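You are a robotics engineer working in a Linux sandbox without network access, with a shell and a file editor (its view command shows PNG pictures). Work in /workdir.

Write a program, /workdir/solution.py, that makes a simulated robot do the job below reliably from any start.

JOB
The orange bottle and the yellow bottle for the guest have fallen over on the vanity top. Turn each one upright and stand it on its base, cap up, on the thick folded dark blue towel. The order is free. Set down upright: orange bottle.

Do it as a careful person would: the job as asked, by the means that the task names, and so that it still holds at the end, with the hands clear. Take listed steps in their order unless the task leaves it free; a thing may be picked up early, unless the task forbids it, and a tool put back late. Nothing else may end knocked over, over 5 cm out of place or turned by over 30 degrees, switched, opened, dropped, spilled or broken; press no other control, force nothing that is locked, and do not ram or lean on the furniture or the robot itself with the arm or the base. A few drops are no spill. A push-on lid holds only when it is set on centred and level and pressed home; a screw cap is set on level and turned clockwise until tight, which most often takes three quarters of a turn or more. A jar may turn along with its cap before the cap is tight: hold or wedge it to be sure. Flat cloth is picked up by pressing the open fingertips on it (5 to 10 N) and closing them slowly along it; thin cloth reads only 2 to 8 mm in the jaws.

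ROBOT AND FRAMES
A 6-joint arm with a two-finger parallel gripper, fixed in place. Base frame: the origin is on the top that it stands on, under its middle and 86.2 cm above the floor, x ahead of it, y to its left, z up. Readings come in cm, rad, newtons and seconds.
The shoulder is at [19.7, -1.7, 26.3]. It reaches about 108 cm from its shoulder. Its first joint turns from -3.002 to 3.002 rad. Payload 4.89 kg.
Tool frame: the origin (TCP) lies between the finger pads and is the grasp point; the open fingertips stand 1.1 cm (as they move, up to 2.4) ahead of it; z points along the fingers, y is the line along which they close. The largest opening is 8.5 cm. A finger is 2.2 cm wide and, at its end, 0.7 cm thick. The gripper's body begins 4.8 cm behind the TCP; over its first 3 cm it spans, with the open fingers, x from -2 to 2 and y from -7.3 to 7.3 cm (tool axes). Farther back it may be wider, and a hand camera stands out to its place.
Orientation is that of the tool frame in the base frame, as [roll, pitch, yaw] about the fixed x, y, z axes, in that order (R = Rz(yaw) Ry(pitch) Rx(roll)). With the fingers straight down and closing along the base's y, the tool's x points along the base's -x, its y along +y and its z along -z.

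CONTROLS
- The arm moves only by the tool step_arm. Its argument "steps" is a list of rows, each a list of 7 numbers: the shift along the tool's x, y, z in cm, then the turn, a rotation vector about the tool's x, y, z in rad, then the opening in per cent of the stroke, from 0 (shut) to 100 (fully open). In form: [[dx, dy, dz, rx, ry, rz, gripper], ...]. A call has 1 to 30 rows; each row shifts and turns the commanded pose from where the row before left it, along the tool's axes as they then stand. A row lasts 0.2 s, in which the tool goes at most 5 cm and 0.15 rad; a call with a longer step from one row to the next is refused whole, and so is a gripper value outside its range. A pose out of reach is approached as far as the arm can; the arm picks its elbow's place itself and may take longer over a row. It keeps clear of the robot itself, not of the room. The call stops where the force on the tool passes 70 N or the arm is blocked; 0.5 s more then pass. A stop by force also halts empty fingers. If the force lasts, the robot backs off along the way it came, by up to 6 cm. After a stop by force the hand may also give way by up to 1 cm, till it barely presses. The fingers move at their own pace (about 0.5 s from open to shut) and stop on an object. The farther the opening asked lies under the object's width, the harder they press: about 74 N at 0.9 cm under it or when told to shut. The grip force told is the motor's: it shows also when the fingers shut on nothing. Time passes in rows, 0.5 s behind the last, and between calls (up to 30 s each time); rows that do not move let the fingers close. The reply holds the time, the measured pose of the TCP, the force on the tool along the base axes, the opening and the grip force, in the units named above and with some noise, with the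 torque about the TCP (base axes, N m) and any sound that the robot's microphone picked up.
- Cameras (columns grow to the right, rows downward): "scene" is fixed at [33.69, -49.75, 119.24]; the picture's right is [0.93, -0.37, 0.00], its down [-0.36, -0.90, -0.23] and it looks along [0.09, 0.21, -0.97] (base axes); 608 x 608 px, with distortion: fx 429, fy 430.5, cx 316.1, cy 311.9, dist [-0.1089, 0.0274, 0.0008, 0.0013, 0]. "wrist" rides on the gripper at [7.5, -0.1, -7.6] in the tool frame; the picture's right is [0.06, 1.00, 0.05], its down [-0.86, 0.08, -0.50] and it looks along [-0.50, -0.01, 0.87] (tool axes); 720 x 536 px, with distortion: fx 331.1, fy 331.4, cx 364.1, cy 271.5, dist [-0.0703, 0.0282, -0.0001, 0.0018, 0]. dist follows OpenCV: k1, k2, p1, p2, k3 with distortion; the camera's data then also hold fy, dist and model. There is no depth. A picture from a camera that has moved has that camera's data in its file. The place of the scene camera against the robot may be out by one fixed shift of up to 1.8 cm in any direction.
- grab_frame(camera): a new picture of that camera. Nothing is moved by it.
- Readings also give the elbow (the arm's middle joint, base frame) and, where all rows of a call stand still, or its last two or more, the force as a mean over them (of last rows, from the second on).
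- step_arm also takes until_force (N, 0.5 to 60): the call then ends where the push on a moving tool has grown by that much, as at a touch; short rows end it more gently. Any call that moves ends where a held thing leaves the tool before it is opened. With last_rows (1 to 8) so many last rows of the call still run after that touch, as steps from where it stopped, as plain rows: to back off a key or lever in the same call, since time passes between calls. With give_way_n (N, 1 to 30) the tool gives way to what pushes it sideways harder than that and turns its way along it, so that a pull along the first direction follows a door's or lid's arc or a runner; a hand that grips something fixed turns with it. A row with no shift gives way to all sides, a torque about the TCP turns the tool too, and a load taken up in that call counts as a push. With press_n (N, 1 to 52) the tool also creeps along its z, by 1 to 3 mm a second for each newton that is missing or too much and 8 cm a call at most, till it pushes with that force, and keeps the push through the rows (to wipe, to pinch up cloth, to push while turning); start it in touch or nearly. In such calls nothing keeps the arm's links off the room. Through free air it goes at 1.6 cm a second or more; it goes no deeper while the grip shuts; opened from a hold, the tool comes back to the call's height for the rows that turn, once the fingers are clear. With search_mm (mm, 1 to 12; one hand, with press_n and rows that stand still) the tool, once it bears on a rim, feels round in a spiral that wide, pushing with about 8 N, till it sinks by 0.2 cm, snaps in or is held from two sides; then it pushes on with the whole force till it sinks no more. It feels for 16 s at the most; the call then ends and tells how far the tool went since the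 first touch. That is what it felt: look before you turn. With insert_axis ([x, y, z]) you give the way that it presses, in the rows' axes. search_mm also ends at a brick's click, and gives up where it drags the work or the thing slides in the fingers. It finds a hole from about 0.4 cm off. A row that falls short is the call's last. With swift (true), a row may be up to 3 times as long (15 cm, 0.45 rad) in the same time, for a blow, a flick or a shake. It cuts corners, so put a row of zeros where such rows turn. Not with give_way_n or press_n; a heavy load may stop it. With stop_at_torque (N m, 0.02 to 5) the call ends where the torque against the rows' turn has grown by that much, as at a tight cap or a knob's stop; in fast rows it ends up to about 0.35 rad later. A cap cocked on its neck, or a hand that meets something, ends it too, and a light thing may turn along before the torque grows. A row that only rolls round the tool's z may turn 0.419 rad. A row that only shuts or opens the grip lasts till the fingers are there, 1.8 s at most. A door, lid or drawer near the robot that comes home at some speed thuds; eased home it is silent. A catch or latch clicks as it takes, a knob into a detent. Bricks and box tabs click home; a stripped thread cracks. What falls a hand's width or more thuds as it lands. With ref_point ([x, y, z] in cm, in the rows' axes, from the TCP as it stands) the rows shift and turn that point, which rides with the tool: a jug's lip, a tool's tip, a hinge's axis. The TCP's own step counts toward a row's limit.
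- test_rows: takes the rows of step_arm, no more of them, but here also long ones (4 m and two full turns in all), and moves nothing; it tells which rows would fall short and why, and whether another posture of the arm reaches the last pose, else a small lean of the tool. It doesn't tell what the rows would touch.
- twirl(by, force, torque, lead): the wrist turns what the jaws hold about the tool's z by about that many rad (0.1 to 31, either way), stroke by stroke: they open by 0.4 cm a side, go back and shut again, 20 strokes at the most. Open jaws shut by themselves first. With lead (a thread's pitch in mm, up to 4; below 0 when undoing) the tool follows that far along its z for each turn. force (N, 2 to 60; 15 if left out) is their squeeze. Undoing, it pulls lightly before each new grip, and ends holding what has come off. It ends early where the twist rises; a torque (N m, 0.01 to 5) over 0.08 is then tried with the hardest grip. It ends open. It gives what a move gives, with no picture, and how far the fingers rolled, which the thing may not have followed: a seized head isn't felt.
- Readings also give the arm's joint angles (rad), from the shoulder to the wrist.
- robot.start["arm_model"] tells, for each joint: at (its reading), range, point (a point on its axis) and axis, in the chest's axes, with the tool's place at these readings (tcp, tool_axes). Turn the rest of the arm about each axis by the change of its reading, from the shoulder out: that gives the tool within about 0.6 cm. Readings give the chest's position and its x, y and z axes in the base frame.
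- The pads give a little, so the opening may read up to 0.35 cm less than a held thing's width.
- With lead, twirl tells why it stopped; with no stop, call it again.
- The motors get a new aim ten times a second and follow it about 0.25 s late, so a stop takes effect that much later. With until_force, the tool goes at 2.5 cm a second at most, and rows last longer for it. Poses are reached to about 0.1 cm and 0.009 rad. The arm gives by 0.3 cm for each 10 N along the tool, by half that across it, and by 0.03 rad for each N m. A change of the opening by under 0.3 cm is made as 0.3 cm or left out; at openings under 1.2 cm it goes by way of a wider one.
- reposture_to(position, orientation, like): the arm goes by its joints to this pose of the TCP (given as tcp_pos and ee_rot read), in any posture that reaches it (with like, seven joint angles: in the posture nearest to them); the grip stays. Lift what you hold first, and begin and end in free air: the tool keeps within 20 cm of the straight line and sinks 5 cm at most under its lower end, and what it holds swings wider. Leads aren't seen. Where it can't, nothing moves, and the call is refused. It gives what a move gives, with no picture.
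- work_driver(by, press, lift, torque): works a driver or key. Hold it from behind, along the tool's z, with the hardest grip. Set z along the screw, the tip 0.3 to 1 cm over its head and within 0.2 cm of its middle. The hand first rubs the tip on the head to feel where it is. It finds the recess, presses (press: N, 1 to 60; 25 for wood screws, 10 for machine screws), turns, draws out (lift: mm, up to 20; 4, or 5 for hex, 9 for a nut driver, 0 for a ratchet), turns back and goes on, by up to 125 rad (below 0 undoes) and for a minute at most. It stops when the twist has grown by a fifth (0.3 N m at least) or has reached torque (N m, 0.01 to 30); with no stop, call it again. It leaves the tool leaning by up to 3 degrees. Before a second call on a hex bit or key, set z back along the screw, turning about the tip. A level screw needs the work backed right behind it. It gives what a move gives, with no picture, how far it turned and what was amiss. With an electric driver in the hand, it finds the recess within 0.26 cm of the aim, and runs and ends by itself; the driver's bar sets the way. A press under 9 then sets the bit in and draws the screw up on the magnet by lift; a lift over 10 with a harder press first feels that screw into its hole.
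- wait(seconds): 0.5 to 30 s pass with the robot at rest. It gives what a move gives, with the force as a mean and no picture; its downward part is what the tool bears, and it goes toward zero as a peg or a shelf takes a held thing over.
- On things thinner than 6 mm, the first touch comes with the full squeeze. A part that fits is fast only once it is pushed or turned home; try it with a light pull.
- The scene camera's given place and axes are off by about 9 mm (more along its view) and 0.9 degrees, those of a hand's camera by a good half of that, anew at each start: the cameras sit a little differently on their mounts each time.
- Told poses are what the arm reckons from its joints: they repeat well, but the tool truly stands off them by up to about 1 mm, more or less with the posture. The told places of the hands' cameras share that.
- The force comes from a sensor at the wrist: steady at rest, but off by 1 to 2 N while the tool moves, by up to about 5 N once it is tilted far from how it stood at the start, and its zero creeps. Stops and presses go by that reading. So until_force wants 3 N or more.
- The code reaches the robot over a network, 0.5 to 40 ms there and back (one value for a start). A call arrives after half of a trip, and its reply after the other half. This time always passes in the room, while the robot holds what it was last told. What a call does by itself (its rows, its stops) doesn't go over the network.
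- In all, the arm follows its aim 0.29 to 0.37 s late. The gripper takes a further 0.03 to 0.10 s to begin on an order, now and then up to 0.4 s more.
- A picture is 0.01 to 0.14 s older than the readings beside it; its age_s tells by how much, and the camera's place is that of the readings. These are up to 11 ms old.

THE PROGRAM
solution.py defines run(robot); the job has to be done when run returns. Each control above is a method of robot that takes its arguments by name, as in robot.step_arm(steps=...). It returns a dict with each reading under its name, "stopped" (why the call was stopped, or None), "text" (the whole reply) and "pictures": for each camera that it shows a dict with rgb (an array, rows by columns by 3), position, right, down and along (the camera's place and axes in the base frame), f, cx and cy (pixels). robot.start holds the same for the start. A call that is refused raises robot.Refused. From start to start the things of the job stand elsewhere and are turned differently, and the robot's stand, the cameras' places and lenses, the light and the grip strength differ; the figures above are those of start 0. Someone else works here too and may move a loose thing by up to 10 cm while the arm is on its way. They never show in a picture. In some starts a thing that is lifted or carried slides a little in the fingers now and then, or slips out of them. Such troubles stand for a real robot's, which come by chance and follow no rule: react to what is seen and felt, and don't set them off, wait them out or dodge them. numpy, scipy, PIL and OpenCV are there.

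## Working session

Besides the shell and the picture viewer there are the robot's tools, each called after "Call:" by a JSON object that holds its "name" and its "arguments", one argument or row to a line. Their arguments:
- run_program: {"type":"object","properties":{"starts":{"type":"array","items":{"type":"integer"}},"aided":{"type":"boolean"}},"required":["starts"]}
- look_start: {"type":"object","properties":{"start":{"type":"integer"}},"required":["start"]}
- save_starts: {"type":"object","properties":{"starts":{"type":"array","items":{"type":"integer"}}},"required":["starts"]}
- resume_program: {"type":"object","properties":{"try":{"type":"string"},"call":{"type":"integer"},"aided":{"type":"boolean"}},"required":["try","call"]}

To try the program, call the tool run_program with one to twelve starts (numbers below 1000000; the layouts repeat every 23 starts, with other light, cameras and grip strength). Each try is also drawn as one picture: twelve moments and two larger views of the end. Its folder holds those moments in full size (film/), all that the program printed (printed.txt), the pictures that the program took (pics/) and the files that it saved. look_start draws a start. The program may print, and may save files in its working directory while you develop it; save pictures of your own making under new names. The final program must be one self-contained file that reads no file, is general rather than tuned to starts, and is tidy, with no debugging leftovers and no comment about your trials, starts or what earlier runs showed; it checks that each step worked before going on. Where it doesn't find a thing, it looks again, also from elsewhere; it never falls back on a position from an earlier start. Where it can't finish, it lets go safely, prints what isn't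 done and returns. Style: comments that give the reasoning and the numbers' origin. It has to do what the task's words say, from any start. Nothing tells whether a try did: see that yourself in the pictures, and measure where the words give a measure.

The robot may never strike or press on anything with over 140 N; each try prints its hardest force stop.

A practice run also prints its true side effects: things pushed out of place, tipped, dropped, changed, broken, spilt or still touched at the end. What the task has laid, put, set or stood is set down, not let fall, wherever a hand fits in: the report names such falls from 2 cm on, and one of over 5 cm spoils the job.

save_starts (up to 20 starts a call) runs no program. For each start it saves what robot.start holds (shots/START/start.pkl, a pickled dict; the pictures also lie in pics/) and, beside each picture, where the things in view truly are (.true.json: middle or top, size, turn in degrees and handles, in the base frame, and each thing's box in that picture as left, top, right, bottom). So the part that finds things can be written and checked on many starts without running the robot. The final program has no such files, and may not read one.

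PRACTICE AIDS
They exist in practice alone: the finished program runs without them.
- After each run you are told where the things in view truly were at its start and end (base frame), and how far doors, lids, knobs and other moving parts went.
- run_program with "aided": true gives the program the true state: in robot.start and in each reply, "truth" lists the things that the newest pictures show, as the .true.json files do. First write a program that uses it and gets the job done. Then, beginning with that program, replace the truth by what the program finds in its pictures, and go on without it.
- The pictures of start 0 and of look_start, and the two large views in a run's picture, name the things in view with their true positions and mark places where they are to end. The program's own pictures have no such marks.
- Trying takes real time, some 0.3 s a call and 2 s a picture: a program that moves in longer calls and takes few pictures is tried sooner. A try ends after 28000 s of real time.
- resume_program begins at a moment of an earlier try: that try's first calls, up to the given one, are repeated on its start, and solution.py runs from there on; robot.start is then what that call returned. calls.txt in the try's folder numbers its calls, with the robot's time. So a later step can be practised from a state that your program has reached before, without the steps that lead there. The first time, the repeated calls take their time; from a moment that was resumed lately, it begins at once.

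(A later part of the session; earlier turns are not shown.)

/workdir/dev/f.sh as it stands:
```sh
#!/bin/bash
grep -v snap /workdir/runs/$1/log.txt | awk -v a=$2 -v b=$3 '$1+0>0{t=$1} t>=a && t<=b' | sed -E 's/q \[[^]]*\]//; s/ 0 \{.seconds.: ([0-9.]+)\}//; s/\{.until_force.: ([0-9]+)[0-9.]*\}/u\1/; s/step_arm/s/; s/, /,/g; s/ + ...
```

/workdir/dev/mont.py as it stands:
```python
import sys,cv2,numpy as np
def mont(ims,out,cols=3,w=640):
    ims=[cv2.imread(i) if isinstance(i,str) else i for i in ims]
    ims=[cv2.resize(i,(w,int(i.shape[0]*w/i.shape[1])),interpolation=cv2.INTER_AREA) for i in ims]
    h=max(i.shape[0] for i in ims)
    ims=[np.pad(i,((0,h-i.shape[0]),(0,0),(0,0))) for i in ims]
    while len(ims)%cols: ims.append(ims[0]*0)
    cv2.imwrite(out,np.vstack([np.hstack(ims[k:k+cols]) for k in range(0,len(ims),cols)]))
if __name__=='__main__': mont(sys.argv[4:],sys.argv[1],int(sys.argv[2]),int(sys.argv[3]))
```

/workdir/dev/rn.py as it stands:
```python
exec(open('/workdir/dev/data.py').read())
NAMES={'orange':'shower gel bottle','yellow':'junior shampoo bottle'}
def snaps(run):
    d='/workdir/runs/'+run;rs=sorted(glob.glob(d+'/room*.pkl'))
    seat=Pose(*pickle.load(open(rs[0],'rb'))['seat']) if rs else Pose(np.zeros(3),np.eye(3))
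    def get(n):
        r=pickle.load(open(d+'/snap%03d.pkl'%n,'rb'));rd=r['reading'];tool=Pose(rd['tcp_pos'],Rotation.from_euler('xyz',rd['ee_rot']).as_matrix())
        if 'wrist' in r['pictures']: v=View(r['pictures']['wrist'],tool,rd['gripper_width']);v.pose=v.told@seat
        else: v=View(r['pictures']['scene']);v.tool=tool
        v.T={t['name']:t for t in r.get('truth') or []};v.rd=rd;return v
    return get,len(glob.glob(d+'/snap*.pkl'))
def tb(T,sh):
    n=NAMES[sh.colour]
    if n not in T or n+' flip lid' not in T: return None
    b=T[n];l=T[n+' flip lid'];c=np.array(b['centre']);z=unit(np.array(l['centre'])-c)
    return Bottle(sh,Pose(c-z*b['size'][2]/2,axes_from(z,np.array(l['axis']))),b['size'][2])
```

View /workdir/runs/051_start2024/film.png

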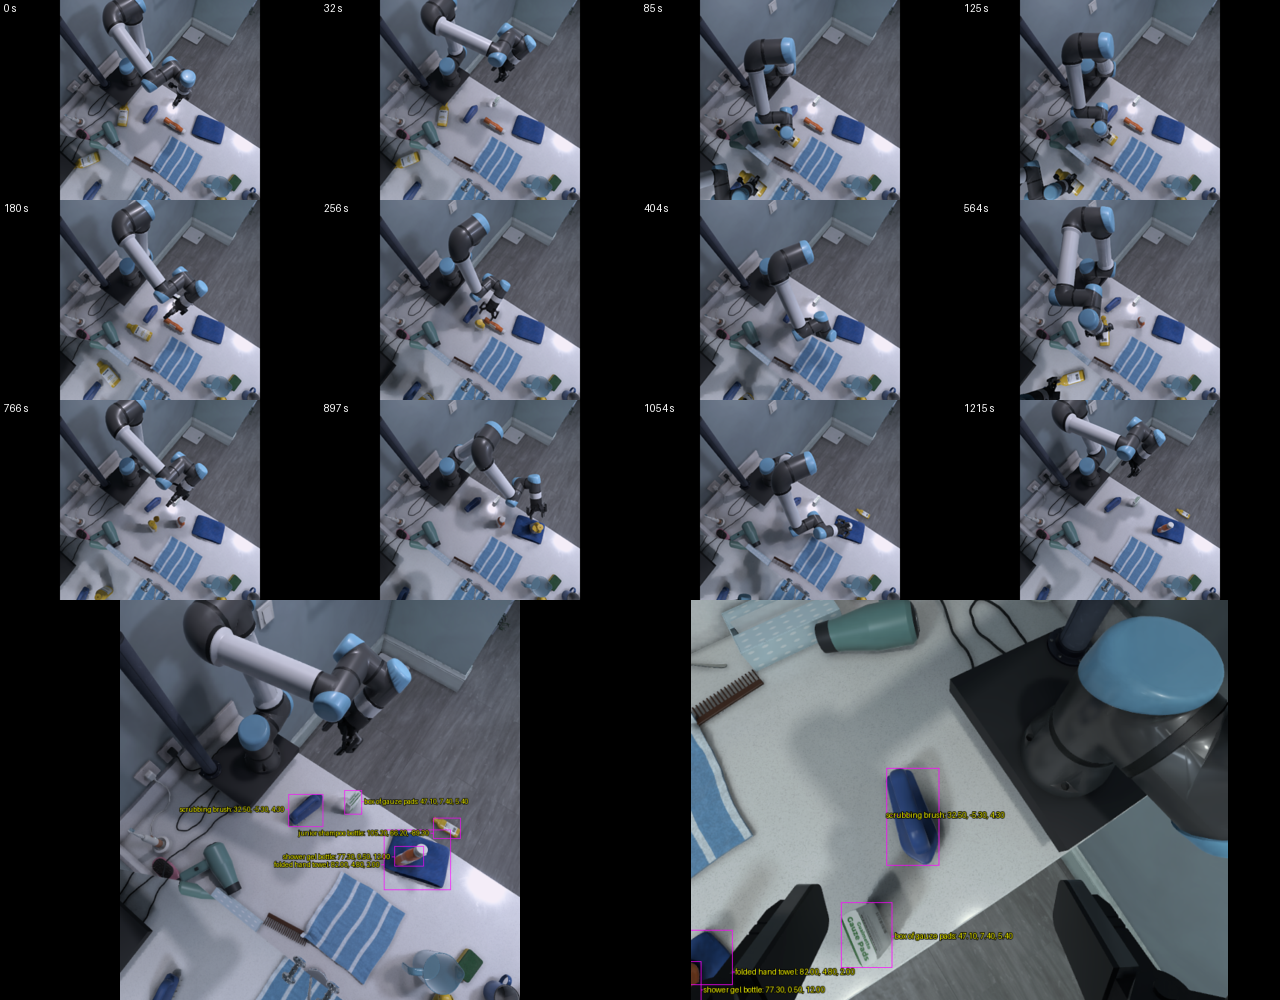

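```bash
cd /workdir && dev/f.sh 051_start2024 990 1075 150; grep -n "snap" runs/051_start2024/log.txt | awk '$2>985 && $2<1080' | tr -s ' ' | tr '\n' ';'; cat dev/t27.py; cat dev/data.py
```

```text
 992.3 #523 s 10 [74.73,10.12,17.43] F [0.3,-0.3,3.0] w 7.55 0.10 
 993.8 #524 s 3 [74.73,10.11,17.43] F [0.31,-0.38,3.14] w 8.53 0.10 
 998.5 #525 s 20 [75.09,19.55,36.46] F [0.9,-0.8,2.3] w 8.53 0.10 
 999.6 #526 wait [75.1,19.55,36.47] F [0.9,-0.81,2.26] w 8.53 0.10 
1001.8 #528 s 7 [82.04,8.17,40.8] F [0.3,-1.3,1.6] w 8.53 0.00 
1002.8 #529 wait [82.03,8.18,40.79] F [0.46,-1.28,1.44] w 8.53 0.00 
1005.0 #531 s 7 [80.32,-4.81,41.77] F [1.9,-0.9,0.3] w 8.53 0.10 
1006.1 #532 wait [80.32,-4.78,41.76] F [1.74,-0.86,0.25] w 8.53 0.00 
1008.1 #534 s 6 [76.98,-11.32,35.75] F [1.4,0.4,0.4] w 8.53 0.10 
1009.1 #535 wait [76.98,-11.3,35.75] F [1.39,0.29,0.43] w 8.53 0.00 
1009.1 look_round table 0.04 towel (81.8,4.1,5.5)(23.9,17.6) None 
 y(81,5,12) lean 5.0 L 19.6 
 o(60,-6,9) lean 0.2 L 18.0
1009.1 stand_first (14s) DONE
1009.1 test None | every row is in reach
1009.1 test None | every row is in reach
1009.1 choose (2s) cost 0.58 tilt30.0 h0.670 s-0.80 cam+1 w 4.17 uv [-5.13 -2.47] yaw -142.26
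1015.5 #539 s 12 [65.05,-8.69,15.94] F [0.8,-2.8,0.5] w 8.53 0.20 
1016.6 #540 wait [65.05,-8.69,15.93] F [0.73,-2.75,0.56] w 8.53 0.10 
1016.6 confirm o(60,-6,9) lean 0.2 L 18.2
1021.3 #542 s 19 u7 [58.99,-5.48,11.82] F [0.5,-3.5,0.3] w 8.53 0.00 
1022.3 #543 wait [58.99,-5.48,11.82] F [0.45,-3.55,0.29] w 8.53 0.10 
1024.4 #544 s 3 [59.01,-5.49,11.85] F [0.0,-3.43,2.39] w 4.25 81.30 
1024.4 close_on tilt30.1 h0.663 s-0.80 cam+1 o(60,-6,9) lean 0.0 L 18.2
1027.4 #546 s 7 [59.01,-5.42,15.8] F [0.3,-3.6,-2.3] w 4.20 82.80 
1028.4 #547 wait [59.01,-5.42,15.8] F [0.36,-3.66,-2.2] w 4.20 82.10 
1028.4 check_hold (2s) in_hand slip(0.0,0.0,0.0) tilt30.1 h0.663 s-0.80 cam+1 o(60,-6,13) lean 0.4 L 18.2
1036.4 #549 s 27 [75.34,-1.99,23.63] F [1.0,1.6,-2.4] w 4.08 73.30 
1037.4 #550 wait [75.35,-1.99,23.65] F [1.02,1.59,-2.29] w 4.08 73.10 ('heard','thud,thud')
1037.4 check_hold (2s) in_hand slip(0.0,0.0,0.0) tilt30.1 h0.663 s-0.80 cam+1 o(75,-3,21) lean 0.3 L 18.2
1040.7 #552 s 3 u15 [76.66,-0.34,23.71] F [1.2,1.4,-2.1] w 4.08 72.40 
1041.8 #553 wait [76.65,-0.34,23.72] F [1.29,1.33,-2.1] w 4.08 72.70 
1041.8 check_hold (2s) in_hand slip(0.0,0.0,0.0) tilt30.1 h0.663 s-0.80 cam+1 o(76,-1,21) lean 0.4 L 18.2
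1044.5 #555 wait [76.65,-0.34,23.72] F [1.3,1.3,-2.14] w 4.08 72.80 
1049.5 #556 s 30 u10 [77.66,0.74,16.81] F [0.8,0.4,5.1] w 4.08 72.70 stopped in row 22: the force on the tool changed by as much as was asked; the com
1050.5 #557 wait [77.66,0.74,16.81] F [0.81,0.34,4.95] w 4.08 72.40 
1050.5 check_hold (2s) in_hand slip(0.0,0.0,0.0) tilt30.1 h0.663 s-0.80 cam+1 o(77,0,14) lean 0.6 L 18.2
1053.6 #559 s 3 [77.67,0.8,17.23] F [1.1,1.3,1.3] w 4.08 72.70 
1054.6 #560 wait [77.67,0.8,17.23] F [1.16,1.31,1.24] w 4.08 72.20 
1055.5 #561 s 1 [77.66,0.8,17.31] F [1.4,1.5,0.5] w 4.08 72.60 
1056.5 #562 wait [77.66,0.8,17.32] F [1.33,1.4,0.42] w 4.08 72.70 
1058.0 #563 s 3 [77.67,0.79,17.31] F [1.48,1.54,-0.38] w 4.65 0.10 
1061.9 #564 s 16 u6 [78.55,1.92,14.59] F [1.0,1.5,1.4] w 4.65 0.10 
1063.8 #565 s 6 [78.45,1.88,14.63] F [1.3,2.0,0.2] w 4.65 0.10 
1065.9 #566 wait [78.45,1.88,14.63] F [1.54,1.91,0.33] w 4.65 0.10 
1067.2 #567 s 3 [78.45,1.88,14.63] F [1.55,1.92,0.23] w 5.05 0.10 
1069.1 #568 s 6 [78.45,1.71,14.63] F [1.8,1.6,-0.5] w 5.05 0.20 
1071.1 #569 wait [78.45,1.71,14.63] F [1.9,1.61,-0.41] w 5.05 0.10 
1072.4 #570 s 3 [78.45,1.71,14.63] F [1.89,1.62,-0.39] w 5.35 0.10 
1074.5 #571 wait [78.45,1.71,14.63] F [1.87,1.6,-0.4] w 5.35 0.10 
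654: 987.9 snap 121 wrist;660: 999.6 snap 122 wrist;exec(open('dev/rn.py').read())
ims=[]
for a in sys.argv[1:]:
  run,c,ns=a.split(':');get,n=snaps(run);sh=ORANGE if c=='o' else YELLOW
  for k in map(int,ns.split(',')):
    v=get(k);im=v.rgb[:,:,::-1].copy();b=tb(v.T,sh)
    im[~v.clear]//=2
    cv2.drawContours(im,cv2.findContours(v.colour(sh.colour),cv2.RETR_LIST,cv2.CHAIN_APPROX_NONE)[0],-1,(255,0,255),2)
    if b:
        for u in b.outline(v)[1]: cv2.circle(im,tuple(map(int,u)),4,(0,255,0),-1)
    cv2.putText(im,'%s %d'%(run,k),(10,40),0,1,(0,0,255),2);ims.append(im)
mont(ims,'tmp/a.png',4,400)
import glob,pickle,sys,time
for f in sorted(glob.glob('/workdir/src/[a-e]_*.py')): exec(compile(open(f).read(),f,'exec'))
sys.path.insert(0,'/workdir/dev')
from mont import mont
np.set_printoptions(precision=2,suppress=True,linewidth=170)
STARTS=[0,6,8,9,15,17,21,1]
def load(s,cal=True):
    d=f'/workdir/runs/009_start{s}'
    st=pickle.load(open(d+'/start.pkl','rb'))
    c=st['pictures']['wrist']; P=Pose(st['tcp_pos'],Rotation.from_euler('xyz',st['ee_rot']).as_matrix())
    mount=P.inverse()@View(c).pose
    W=[];S=[View(st['pictures']['scene'])];T={t['name']:t for t in st['truth']};ALL={}
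    for f in sorted(glob.glob(d+'/snap*.pkl')):
        r=pickle.load(open(f,'rb'))
        for t in r['truth']: T[t['name']]=t; ALL[t['name'],round(t['centre'][0]/4),round(t['centre'][1]/4)]=t
        if 'wrist' in f:
            c=r['pictures']['wrist']; W.append(View(c,View(c).pose@mount.inverse(),8.5))
        else: S.append(View(r['pictures']['scene']))
    T['all']=list(ALL.values())
    if cal:
        seat=Pose(*pickle.load(open(d+'/seat.pk','rb')))
        for v in W: v.pose=v.told@seat
    return W,S,T
```

```bash
cd /workdir && awk '$1>985 && $1<1060 && /snap/' runs/051_start2024/log.txt | tr -s ' ' | tr '\n' ';'; python dev/t27.py 051_start2024:y:122,123,124,125,126,127,128,129
```

```text
 987.9 snap 121 wrist; 999.6 snap 122 wrist;1002.8 snap 123 wrist;1006.1 snap 124 wrist;1009.1 snap 125 wrist;1016.6 snap 126 wrist;1024.4 snap 127 wrist;1028.4 snap 128 wrist;1037.4 snap 129 wrist;1041.8 snap 130 wrist;1050.5 snap 131 wrist;
```

View /workdir/tmp/a.png

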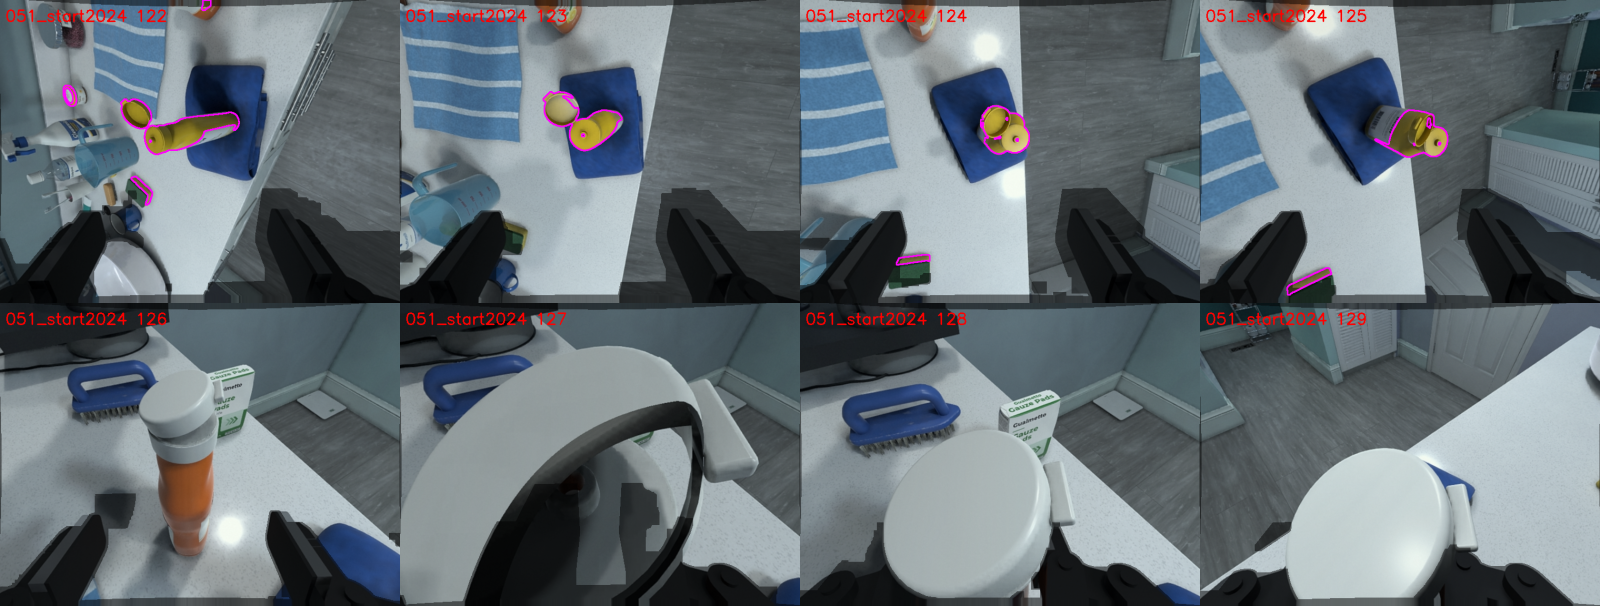

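```bash
cd /workdir && awk '$1>480 && $1<830 && (/snap/ || /!!/ || /DONE/)' runs/051_start2024/log.txt | cut -c1-40 | tr -s ' ' | sed 's/ wrist//; s/snap //' | tr '\n' ';'; python dev/t27.py 051_start2024:y:59,72,78,85,94,96,97,100; grep -n "" runs/051_start2024/calls.txt | awk 'NR<3'; dev/f.sh 051_start2024 775 800 120
```

```text
 481.3 66; 489.7 67; 489.7 !! stand_first Trouble('the bottl; 502.6 68; 508.9 69; 523.8 70; 523.8 !! confirm Trouble('the yellow bo; 523.8 put_down (4s) DONE; 529.2 71; 533.3 72; 536.8 73; 540.0 74; 540.0 recover (7s) DONE; 581.5 75; 588.4 76; 591.8 !! stand_on_top Trouble('the yell; 605.5 77; 609.0 78; 612.4 79; 616.3 80; 616.3 recover (6s) DONE; 655.5 81; 662.1 82; 665.4 83; 677.0 !! stand_on_top Trouble('the yell; 686.6 84; 691.0 85; 695.1 86; 698.5 87; 698.5 recover (8s) DONE; 717.9 88; 724.5 89; 727.8 90; 736.7 91; 741.8 92; 760.0 !! stand_on_top Trouble('the hand; 767.1 93; 771.0 94; 774.4 95; 777.8 96; 777.8 recover DONE; 783.7 97; 809.2 98; 813.0 99; 816.3 100; 820.1 101; 820.1 shut_lid DONE;1:1 0.1 s grab_frame
2:2 0.1 s grab_frame
 776.8 #401 s 8 [39.34,-26.45,36.99] F [0.8,0.6,0.0] w 8.32 0.00 
 777.8 #402 wait [39.35,-26.46,36.99] F [0.91,0.57,0.0] w 8.32 0.10 
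 777.8 look_round table 0.04 towel (81.8,4.1,5.5)(23.9,17.6) None 
 y(44,-21,9) lean 0.3 L 19.8 
 o(60,-6,9) lean 0.3 L 18.1
 777.8 recover DONE
 782.7 #404 s 19 [43.94,-21.1,30.62] F [0.1,-0.1,0.3] w 8.32 0.10 
 783.7 #405 wait [43.94,-21.11,30.62] F [0.43,-0.16,0.41] w 8.32 0.10 
 785.7 #407 s 3 [43.94,-21.11,30.61] F [0.44,-0.15,0.38] w 0.00 58.30 
 788.2 #408 s 9 u15 [44.0,-20.99,26.57] F [0.8,-0.7,0.7] w 0.00 58.90 
 794.7 #409 s 29 u45 [44.01,-21.0,22.49] F [0.3,-0.1,1.8] w 0.00 58.20 stopped in row 29: the force on the tool changed 
 799.6 #410 s 21 [44.02,-20.98,25.38] F [0.2,-0.8,-0.3] w 0.00 58.20 
```

View /workdir/tmp/a.png

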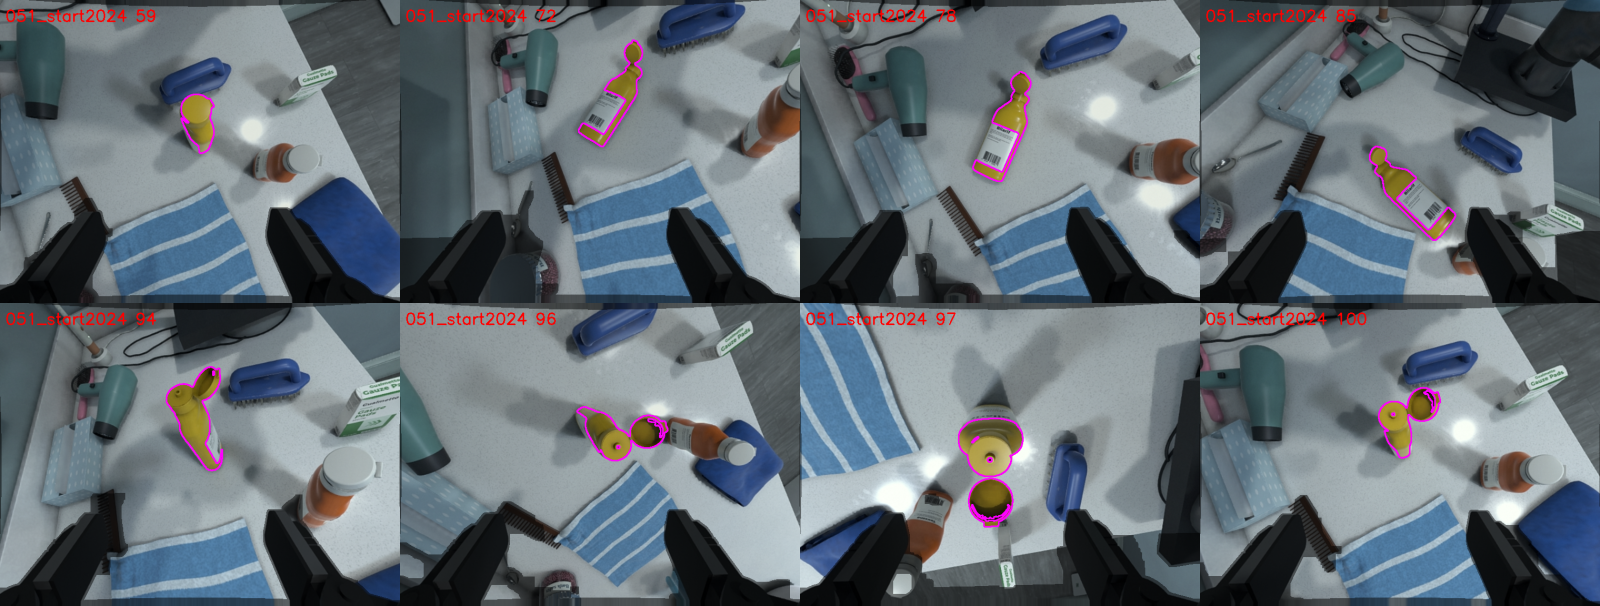

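```bash
cd /workdir && cat src/c_bottle.py
```

```text
# ----------------------------------------------------------------- bottles

class Shape:
    """A flattened bottle of unit length (foot to the flip lid's seam): z is its axis, x its wide side.

    profile: rows of height, half width, half thickness and squareness of the
    section (2 is an ellipse). labels: for the +y and the -y face, the lower
    and upper end of the white label and the part of the width that it covers.
    """

    BOX, CELL = np.array([(-0.21, -0.13, -0.02), (0.21, 0.13, 1.08)]), 0.005  # a box round it, cut into cells

    def __init__(self, colour, usual_length, profile, labels, coloured_up_to):
        self.colour, self.usual_length = colour, usual_length
        profile = np.array(profile)
        self.section = PchipInterpolator(profile[:, 0], profile[:, 1:])
        self.top = profile[-1, 0]
        heights = np.unique(np.concatenate([profile[:, 0], np.arange(0.05, self.top, 0.025)]).round(3))
        angles = np.linspace(0, 2 * np.pi, 48, endpoint=False)
        self.rings = np.array([self.surface(h, angles) for h in heights])
        self.normals = np.array([self.normal(h, angles) for h in heights])
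        # The rims are listed twice, the second time with the normal of the end face.
        self.rings = np.concatenate([self.rings[:1], self.rings, self.rings[-1:]])
        self.normals = np.concatenate([0 * self.normals[:1] - UP, self.normals, 0 * self.normals[:1] + UP])
        x, y, z = np.moveaxis(self.rings, 2, 0)
        self.coloured = z <= coloured_up_to
        borders = []
        for face, (low, high, part) in zip((1, -1), labels):
            self.coloured &= ~((y * face > 0) & (z > low) & (z < high) & (np.abs(x) < part * x.max(1, keepdims=True)))
            edge = np.arccos(part ** (self.section(0.3)[2] / 2))
            borders += [(h, face * a, face * way, 0) for h in np.arange(low + 0.03, high - 0.02, 0.04)
                        for a, way in ((edge, 1), (np.pi - edge, -1))]
            borders += [(high, face * a, 0, -1) for a in np.linspace(edge + 0.2, np.pi - edge - 0.2, 9)]
        # Points where label or cap begin: place, surface normal, and the way out of the colour.
        borders = [(self.surface(h, a), self.normal(h, a),
                    unit(self.surface(h + 0.01 * dh, a + 0.01 * da) - self.surface(h, a))) for h, a, da, dh in borders]
        if coloured_up_to < self.top:
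            borders += [(self.surface(0.92, a), heading(a), UP) for a in angles]
        self.borders = np.array(borders)
        self.coarse_skin, self.fine_skin = self.skin(13, 12), self.skin(42, 48)
        cells = grid_of(*[np.arange(low, high, self.CELL) for low, high in zip(*self.BOX)])
        filled = np.abs(cells[..., 1]) < self.depth(cells, 1)
        self.cells = filled.astype(np.int8)  # 0 outside, 1 under label or white cap, 2 under the colour
        self.cells[filled] += self.coloured_near(cells[filled])

    def coloured_near(self, points):
        return self.coloured.ravel()[cKDTree(self.rings.reshape(-1, 3)).query(points)[1]]

    def depth(self, points, k):
        """Half the bottle's extent along its axis k (0 or 1) on the lines through these points."""
        heights = np.clip(points[..., 2], 0, self.top)
        *halves, squareness = np.moveaxis(self.section(heights), -1, 0)
        rest = np.maximum(1 - np.abs(points[..., 1 - k] / halves[1 - k]) ** squareness, 0)
        return halves[k] * rest ** (1 / squareness) * (heights == points[..., 2])

    def cells_at(self, points):
        index = np.moveaxis((points - self.BOX[0]) / self.CELL + 0.5, -1, 0).astype(int)
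        return self.cells.ravel()[np.ravel_multi_index(index, self.cells.shape, mode="clip")]

    def meets_colour(self, rays):
        """For rows of points along rays, whether the first that is in the bottle is under its colour."""
        cells = self.cells_at(rays)
        return cells[np.arange(len(cells)), (cells > 0).argmax(1)] == 2

    def skin(self, rows, columns):
        """The coloured patches of the surface: their places, and normals as long as their areas."""
        angles = np.linspace(0, 2 * np.pi, columns, endpoint=False)
        corners = np.array([self.surface(h, angles) for h in np.linspace(0, self.top, rows + 1)])
        corners = np.concatenate([corners[:1] * UP, corners, corners[-1:] * UP])
        beside = np.roll(corners, -1, 1)
        places = (corners[:-1] + corners[1:] + beside[:-1] + beside[1:]).reshape(-1, 3) / 4
        areas = np.cross(beside[1:] - corners[:-1], corners[1:] - beside[:-1]).reshape(-1, 3) / 2
        coloured = self.coloured_near(places)
        return places[coloured], areas[coloured]

    def surface(self, height, angle):
        a, b, squareness = self.section(height)
        c, s = np.cos(angle), np.sin(angle)
        return np.stack([a * np.sign(c) * np.abs(c) ** (2 / squareness),
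                         b * np.sign(s) * np.abs(s) ** (2 / squareness), height + 0 * c], axis=-1)

    def normal(self, height, angle):
        around = self.surface(height, angle + 0.05) - self.surface(height, angle - 0.05)
        along = self.surface(min(height + 0.004, self.top), angle) - self.surface(max(height - 0.004, 0), angle)
        return unit(np.cross(around, along))


# Proportions measured from calibrated pictures of the two bottles. Their size is fitted anew each time.
ORANGE = Shape("orange", 18.0,
               [(0.0, 0.180, 0.107, 2.55), (0.02, 0.188, 0.112, 2.55), (0.15, 0.192, 0.115, 2.55),
                (0.38, 0.178, 0.109, 2.55), (0.62, 0.193, 0.116, 2.55), (0.70, 0.185, 0.111, 2.55),
                (0.80, 0.137, 0.096, 2.35), (0.90, 0.096, 0.097, 2.0), (0.915, 0.098, 0.098, 2.0),
                (0.92, 0.110, 0.110, 2.0), (1.05, 0.110, 0.110, 2.0)],
               labels=[(0.27, 0.60, 0.91), (0.11, 0.537, 0.86)], coloured_up_to=0.913)
YELLOW = Shape("yellow", 20.0,
               [(0.0, 0.186, 0.105, 2.5), (0.02, 0.192, 0.110, 2.5), (0.38, 0.194, 0.113, 2.5),
                (0.68, 0.193, 0.112, 2.5), (0.75, 0.183, 0.103, 2.5), (0.82, 0.137, 0.091, 2.3),
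                (0.90, 0.093, 0.094, 2.0), (0.915, 0.101, 0.101, 2.0),
                (0.92, 0.103, 0.103, 2.0), (1.046, 0.103, 0.103, 2.0)],
               labels=[(0.09, 0.63, 0.90), (0.11, 0.573, 0.845)], coloured_up_to=1.1)

LOOSE = [3, 3, 3, 0.4, 0.4, 0.4]  # how far off a rough guess may be; see Bottle.fitted
NEAR = [1, 1, 0.5, 0.1, 0.1, 0.2, 0.01]  # and one from a moment ago
FINE = (0.7, 0.5, 0.4, 0.3, 0.3)  # how far from the outline a good guess looks for edges, round by round
GOOD_MATCH = 0.55  # the bottles mostly reach 0.75 and more
FAIR_MATCH = 0.45  # enough where a bottle is expected, though it be shaded or partly hidden


class Bottle:
    """A shape at a pose (origin in the middle of its foot), with a length."""

    def __init__(self, shape, pose, length):
        self.shape, self.pose, self.length = shape, pose, length

    @property
    def axis(self):
        return self.pose.R[:, 2]

    @property
    def lean(self):
        return np.arccos(np.clip(self.axis[2], -1, 1))

    @property
    def middle(self):
        return self.on_axis(0.5)

    def on_axis(self, height):
        return self.pose.p + self.axis * height * self.length

    def at(self, pose):
        return Bottle(self.shape, pose, self.length)

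    def points(self):
        return self.pose.apply(self.shape.rings * self.length)

    def balls(self):
        """Balls (x, y, z, radius) that fill the bottle, in its own frame."""
        body = [(x, 0, h, 0.115) for x in (-0.08, 0.08) for h in np.linspace(0.08, 0.7, 6)]
        return np.array(body + [(0, 0, h, 0.115) for h in (0.83, 0.96)]) * self.length

    def widths(self, heights):
        """Its width and its thickness between pads at these heights; a pad reaches about 1.3 to either side."""
        pads = np.add.outer([-1.3, 0, 1.3], heights) / self.length
        return 2 * self.length * self.shape.section(np.clip(pads, 0, self.shape.top)).max(0).T[:2]

    def gap_to(self, other):
        """How far foot or cap are from those of another pose of this bottle."""
        return max(np.linalg.norm(self.on_axis(h) - other.on_axis(h)) for h in (0, 1))

    def silhouette(self, view, margin=0.0):
        """Mask of the pixels that the bottle covers, grown by a margin."""
        uv, depth = view.project(self.pose.apply(self.shape.rings * self.length + margin * self.shape.normals))
        mask = np.zeros(view.clear.shape, np.uint8)
        for k in np.nonzero(np.minimum(depth[1:].max(1), depth[:-1].max(1)) > 0.5)[0]:
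            cv2.fillConvexPoly(mask, cv2.convexHull(uv[k:k + 2][depth[k:k + 2] > 0.5].round().astype(np.int32)), 1)
        return mask

    def outline(self, view):
        """Points where the colour should end in a view, with the outward direction in the picture."""
        shape, points = self.shape, self.points()
        normals = shape.normals @ self.pose.R.T
        facing = (normals * unit(view.pose.p - points)).sum(2)
        places, ways = [], []
        for along in (0, 1):  # the contour runs where the surface turns away from the camera
            ahead = [np.roll(a, -1, along) for a in (facing, points, normals, shape.coloured)]
            crossed = (facing * ahead[0] < 0) & shape.coloured & ahead[3]
            crossed[-1] = False
            part = (facing[crossed] / (facing[crossed] - ahead[0][crossed]))[:, None]
            places.append(points[crossed] * (1 - part) + ahead[1][crossed] * part)
            ways.append(normals[crossed] * (1 - part) + ahead[2][crossed] * part)
        contour = sum(map(len, places))
        border = self.pose.apply(shape.borders[:, 0] * self.length)
        shown = ((shape.borders[:, 1] @ self.pose.R.T) * unit(view.pose.p - border)).sum(1) > 0
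        places = np.concatenate(places + [border[shown]])
        ways = np.concatenate(ways + [shape.borders[shown, 2] @ self.pose.R.T])
        uv, depth = view.project(places)
        outward = unit(view.project(places + 0.01 * ways)[0] - uv)
        hidden = (view.sample(self.silhouette(view), uv + 2.5 * outward) > 0.5) & (np.arange(len(uv)) < contour)
        # A strip of colour under 5 pixels wide, as beside a label, is lost in the blur.
        apart = uv[None] - uv[:, None]
        inward, sideways = -(apart * outward[:, None]).sum(2), (apart * outward[:, None, ::-1]) @ [1, -1]
        spacing = 0.03 * self.length * view.K[0, 0] / np.maximum(depth, 1)[:, None]
        thin = ((outward @ outward.T < -0.5) & (np.abs(inward) < 5) & (np.abs(sideways) < spacing)).any(1)
        keep = view.shows(uv + 3 * outward, depth) & view.shows(uv - 3 * outward, depth) & ~hidden & ~thin
        return places[keep], uv[keep], depth[keep], outward[keep]

    def misses(self, view, reach):
        """The outline, and how many pixels outward of it the colour really ends (NaN: not within reach cm)."""
        places, uv, depth, outward = self.outline(view)
        span = np.clip(reach * view.K[0, 0] / depth, 2.0, 90.0)
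        steps = np.linspace(-1, 1, 31) * span[:, None]
        along = uv[:, None] + steps[..., None] * outward[:, None]
        colour = view.sample(view.colour(self.shape.colour), along) - 0.5
        ends = (colour[:, :-1] > 0) & (colour[:, 1:] <= 0) & view.shows(along[:, 1:], depth[:, None])
        k = np.where(ends, np.abs(steps[:, :-1] + steps[:, 1:]), np.inf).argmin(1)
        rows = np.arange(len(k))
        inside, outside = colour[rows, k], colour[rows, k + 1]
        miss = steps[rows, k] + inside / np.maximum(inside - outside, 1e-6) * span / 15
        return places, uv, depth, outward, np.where(ends.any(1), miss, np.nan)

    def match(self, views, within=0.25):
        """The part of the outline that these views confirm."""
        found = [hit for view in views for hit in np.isfinite(self.misses(view, within)[-1])]
        return sum(found) / (len(found) + 5)

    def overlap(self, views):
        return overlaps(self.shape.colour, self.shape.fine_skin,
                        self.middle[None], self.pose.R[None], np.array([self.length]), views)[0]

    def fitted(self, views, spread, reaches=(1.5, 1.0, 1.0) + FINE):
        """The pose and length near these that best fit the outline to the views.

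        spread tells how far off they may be: shift, turn and the length's relative error.
        """
        trust = np.diag(1 / np.array(spread))
        bottle = self
        for reach in reaches:
            drift = np.concatenate([bottle.middle - self.middle, turn_vector(bottle.pose.R @ self.pose.R.T),
                                    [np.log(bottle.length / self.length)]])
            rows, values = [trust], [-trust @ drift]
            for view in views:
                places, uv, depth, outward, miss = bottle.misses(view, reach)
                # A point's shift along this direction is what moves the outline outward.
                flat = view.local_rays(uv)[:, :2]
                across = np.column_stack([outward, -(outward * flat).sum(1)]) @ view.pose.R.T
                pixel = depth / view.K[0, 0]
                error = 2 * np.hypot(0.7 * pixel, 0.04)  # doubled, as neighbours err alike
                weight = 1 / error / np.sqrt(1 + (miss * pixel / np.maximum(0.3 * reach, pixel)) ** 2)
                arm = places - bottle.middle
                found = np.isfinite(miss)
                rows.append((np.column_stack([across, np.cross(arm, across), (arm * across).sum(1)])
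                             * weight[:, None])[found])
                values.append((miss * pixel * weight)[found])
            step = np.linalg.lstsq(np.concatenate(rows), np.concatenate(values), rcond=None)[0]
            R, length = turn(step[3:6]) @ bottle.pose.R, bottle.length * np.exp(np.clip(step[6], -0.2, 0.2))
            bottle = Bottle(self.shape, Pose(bottle.middle + step[:3], R).backed(length / 2), length)
        return bottle

    def confirmed(self, views):
        """This bottle as the views show it, or None if it is not about where it was."""
        seen = self.fitted(views, NEAR)
        return seen if seen.gap_to(self) < 2.0 and seen.match(views) > FAIR_MATCH else None

    def traced(self, view, reach=0.4):
        """This bottle, outlined by just the edges that this view shows, so that even a small move of it is seen."""
        _, uv, depth, outward, miss = self.misses(view, reach)
        places = view.pose.apply(view.local_rays(uv + miss[:, None] * outward) * depth[:, None])
        marks = np.stack([(places - self.pose.p) / self.length, unit(view.pose.p - places),
                          outward @ view.pose.R.T[:2]], axis=1)
        shape = copy.copy(self.shape)
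        shape.coloured, shape.borders = np.zeros_like(shape.coloured), marks[np.isfinite(miss)] @ self.pose.R
        return Bottle(shape, self.pose, self.length)


def overlaps(colour, skin, middles, axes, lengths, views):
    """For many guessed bottles: how much of their colour the views confirm, less what they deny (cm2 a view)."""
    places, areas = skin
    points = middles[:, None] + (places - 0.5 * UP) @ axes.transpose(0, 2, 1) * lengths[:, None, None]
    areas = areas @ axes.transpose(0, 2, 1) * lengths[:, None, None] ** 2
    total = np.zeros(len(middles))
    for view in views:
        uv, _ = view.project(points)
        vote = view.sample((2 * view.colour(colour).astype(np.int8) - 1) * view.clear, uv)
        total += (vote * np.maximum((areas * unit(view.pose.p - points)).sum(2), 0)).sum(1)
    return total / len(views)


def colour_clumps(colour, views, grid):
    """The largest clumps of grid points that have this colour in most of the views showing them."""
    shown, coloured = np.zeros(grid.shape[:3]), np.zeros(grid.shape[:3])
    for view in views:
        uv, depth = view.project(grid)
        shows = view.shows(uv, depth)
        shown += shows
        coloured += shows * view.sample(cv2.dilate(view.colour(colour), np.ones((5, 5), np.uint8)), uv)
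    clumps, count = ndimage.label((coloured > 1.5) & (coloured > 0.7 * shown), np.ones((3, 3, 3)))
    weights = ndimage.sum(coloured ** 2, clumps, np.arange(1, count + 1))
    return [grid[clumps == k + 1] for k in np.argsort(-weights)[:5]]


def nearest_views(views, place, count):
    seeing = [view for view in views if view.shows(*view.project(place[None]))[0]]
    return sorted(seeing, key=lambda view: np.linalg.norm(view.pose.p - place))[:count]


def guess_bottle(shape, clump, views, lean, sizes):
    """A rough guess at a bottle with about this lean: many random poses, the best of which are varied ever less."""
    random, count = np.random.default_rng(0), 3000 if lean else 1500
    angles = random.uniform(0, 2 * np.pi, (count, 3))
    angles[:, 1] = random.normal(lean, 0.25 if lean else 0.08, count)
    axes = Rotation.from_euler("ZYZ", angles).as_matrix()
    lengths = random.uniform(*sizes, count)
    middles = random.choice(clump, count) + axes[:, :, 2] * (random.uniform(-0.4, 0.5, count) * lengths)[:, None]
    for spread in (1.2, 1.0, 0.8, 0.6, 0.4, 0.3):
        best = np.repeat(np.argsort(-overlaps(shape.colour, shape.coarse_skin, middles, axes, lengths, views))[:30], 20)
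        noise = random.normal(0, spread, (len(best), 7)) * [0.7, 0.7, 1.2, *[0.12 if lean else 0.04] * 2, 0.4, 0.6]
        noise[::20] = 0
        middles, axes = middles[best] + noise[:, :3], axes[best] @ turn(noise[:, 3:6])
        lengths = np.clip(lengths[best] + noise[:, 6], *sizes)
    k = overlaps(shape.colour, shape.coarse_skin, middles, axes, lengths, views).argmax()
    return Bottle(shape, Pose(middles[k], axes[k]).backed(0.5 * lengths[k]), lengths[k])


def credible(bottle, views):
    """Whether a bottle could rest like this, and shows as much colour as a real one does from above (cm2)."""
    return bottle.lean < 110 * DEG and bottle.overlap(views) > (5 if bottle.lean < 20 * DEG else 20)


def find_bottle(shape, views, grid, length=None):
    """The bottle of this shape (and length, if that is known) that the views show among the grid's points, or None."""
    sizes = np.multiply((0.97, 1.03), length) if length else np.multiply((0.83, 1.17), shape.usual_length)
    found = []
    for clump, lean in itertools.product(colour_clumps(shape.colour, views, grid), (0, np.pi / 2)):
        near = nearest_views(views, clump.mean(0), 4)
        guess = len(near) > 1 and guess_bottle(shape, clump, near, lean, sizes)
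        if not guess or guess.overlap(near) < (12 if lean else 3):
            continue
        # A bottle looks much the same end for end or rolled over, so each of these is fitted too.
        fits = [guess.at(Pose(guess.middle, guess.pose.R @ turn([flip, 0, 0]) @ turn(roll * UP)).backed(guess.length / 2))
                for flip in {0, 2 * lean} for roll in np.arange(6) * np.pi / 3]
        for keep, reaches in ((3, (2.0, 1.5, 1.0, 0.7)), (1, (1.5, 1.0, 1.0) + FINE)):
            fits = [fit.fitted(near, LOOSE + [0.01 if length else 0.1], reaches) for fit in fits]
            fits = sorted(fits, key=lambda fit: -fit.overlap(near) * fit.match(near))[:keep]
        best, match = fits[0], fits[0].match(near)
        if 0.95 * sizes[0] < best.length < 1.05 * sizes[1] and match > GOOD_MATCH and credible(best, near):
            found.append((match * best.overlap(near), best))
    return max(found, key=lambda entry: entry[0])[1] if found else None
```

```bash
cd /workdir && cat build.sh; ls dev | tr '\n' ' '; ls -t dev/x*.py | head -1 | xargs cat; sed -n 404,408p runs/051_start2024/calls.txt | cut -c1-80; sed -n 1,75p src/a_geo.py
```

```text
#!/bin/bash
cd /workdir; if [ "$1" = final ]; then cat src/*.py > solution.py; else cat src/*.py dev/hook.py $2 > solution.py; fi; python -m py_compile solution.py
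aid.py base.py data.py e.sh e1.py e2.py e3.py e4.py e5.py ec.py ev.py ew.py f.sh g.sh held.py hook.py mont.py rn.py sn.py sub.py t1.py t10.py t11.py t2.py t20.py t21.py t22.py t23.py t24.py t25.py t26.py t27.py t28.py t3.py t30.py t31.py t32.py t33.py t34.py t35.py t36.py t37.py t38.py t39.py t4.py t40.py t41.py t42.py t43.py t44.py t45.py t46.py t47.py t48.py t49.py t5.py t50.py t51.py t52.py t53.py t54.py t55.py t56.py t57.py t58.py t59.py t6.py t60.py t61.py t62.py t7.py t8.py t9.py v1.py x0.py x1.py x10.py x11.py x12.py x13.py x2.py x20.py x3.py x4.py x5.py x6.py x7.py x8.py x9.py xj.py xr.py xt.py 
def _do(self):
    self.survey(0.0); self.shut_lid(ORANGE)
Job.do=_do
404 782.7 s step_arm
405 783.7 s wait
406 783.7 s grab_frame
407 785.7 s step_arm
408 788.2 s step_arm
"""Stand the orange and the yellow bottle upright on the folded dark blue towel.

The hand camera surveys the vanity top. The survey pictures calibrate that
camera, give a height map of whatever stands about, and show the towel and the
bottles, whose outlines are fitted with a shape model. Each bottle, lying or
standing, is then gripped, turned upright, pressed into the soft towel to make
itself a seat, and let go. Every step is checked by grip, force or picture, and
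a bottle that has moved, slipped or leans is looked for and taken again.

Lengths are in cm, angles in rad, forces in N; places are in the base frame.
"""
import contextlib
import copy
import itertools
from dataclasses import dataclass

import cv2
import numpy as np
from scipy import ndimage
from scipy.interpolate import PchipInterpolator
from scipy.optimize import least_squares
from scipy.spatial import cKDTree
from scipy.spatial.distance import cdist
from scipy.spatial.transform import Rotation

UP = np.array([0.0, 0.0, 1.0])
DEG = np.pi / 180
OPEN = 8.5  # the gripper's largest opening


# ---------------------------------------------------------------- geometry

def unit(v):
    v = np.asarray(v, float)
    return v / np.maximum(np.linalg.norm(v, axis=-1, keepdims=True), 1e-12)


def level(v):
    """The horizontal part of a vector."""
    return np.asarray(v, float) * [1, 1, 0]


def heading(angle):
    return np.stack([np.cos(angle), np.sin(angle), np.zeros_like(angle)], axis=-1)


def turn(rotvec):
    return Rotation.from_rotvec(np.array(rotvec, float)).as_matrix()


def turn_vector(matrix):
    return Rotation.from_matrix(np.array(matrix)).as_rotvec()


def turn_between(a, b):
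    """The smallest rotation vector that takes direction a to direction b."""
    axis = np.cross(a, b)
    return unit(axis) * np.arctan2(np.linalg.norm(axis), a @ b)


def axes_from(z, x_hint):
    z = unit(z)
    x = unit(x_hint - z * (z @ x_hint))
    return np.column_stack([x, np.cross(z, x), z])


def grid_of(*ranges):
    return np.stack(np.meshgrid(*ranges, indexing="ij"), axis=-1).astype(float)


class Pose:
    """A place p and axes R (as columns), or an array of such."""

    def __init__(self, p, R):
        shape = np.broadcast_shapes(np.shape(p)[:-1], np.shape(R)[:-2])
```

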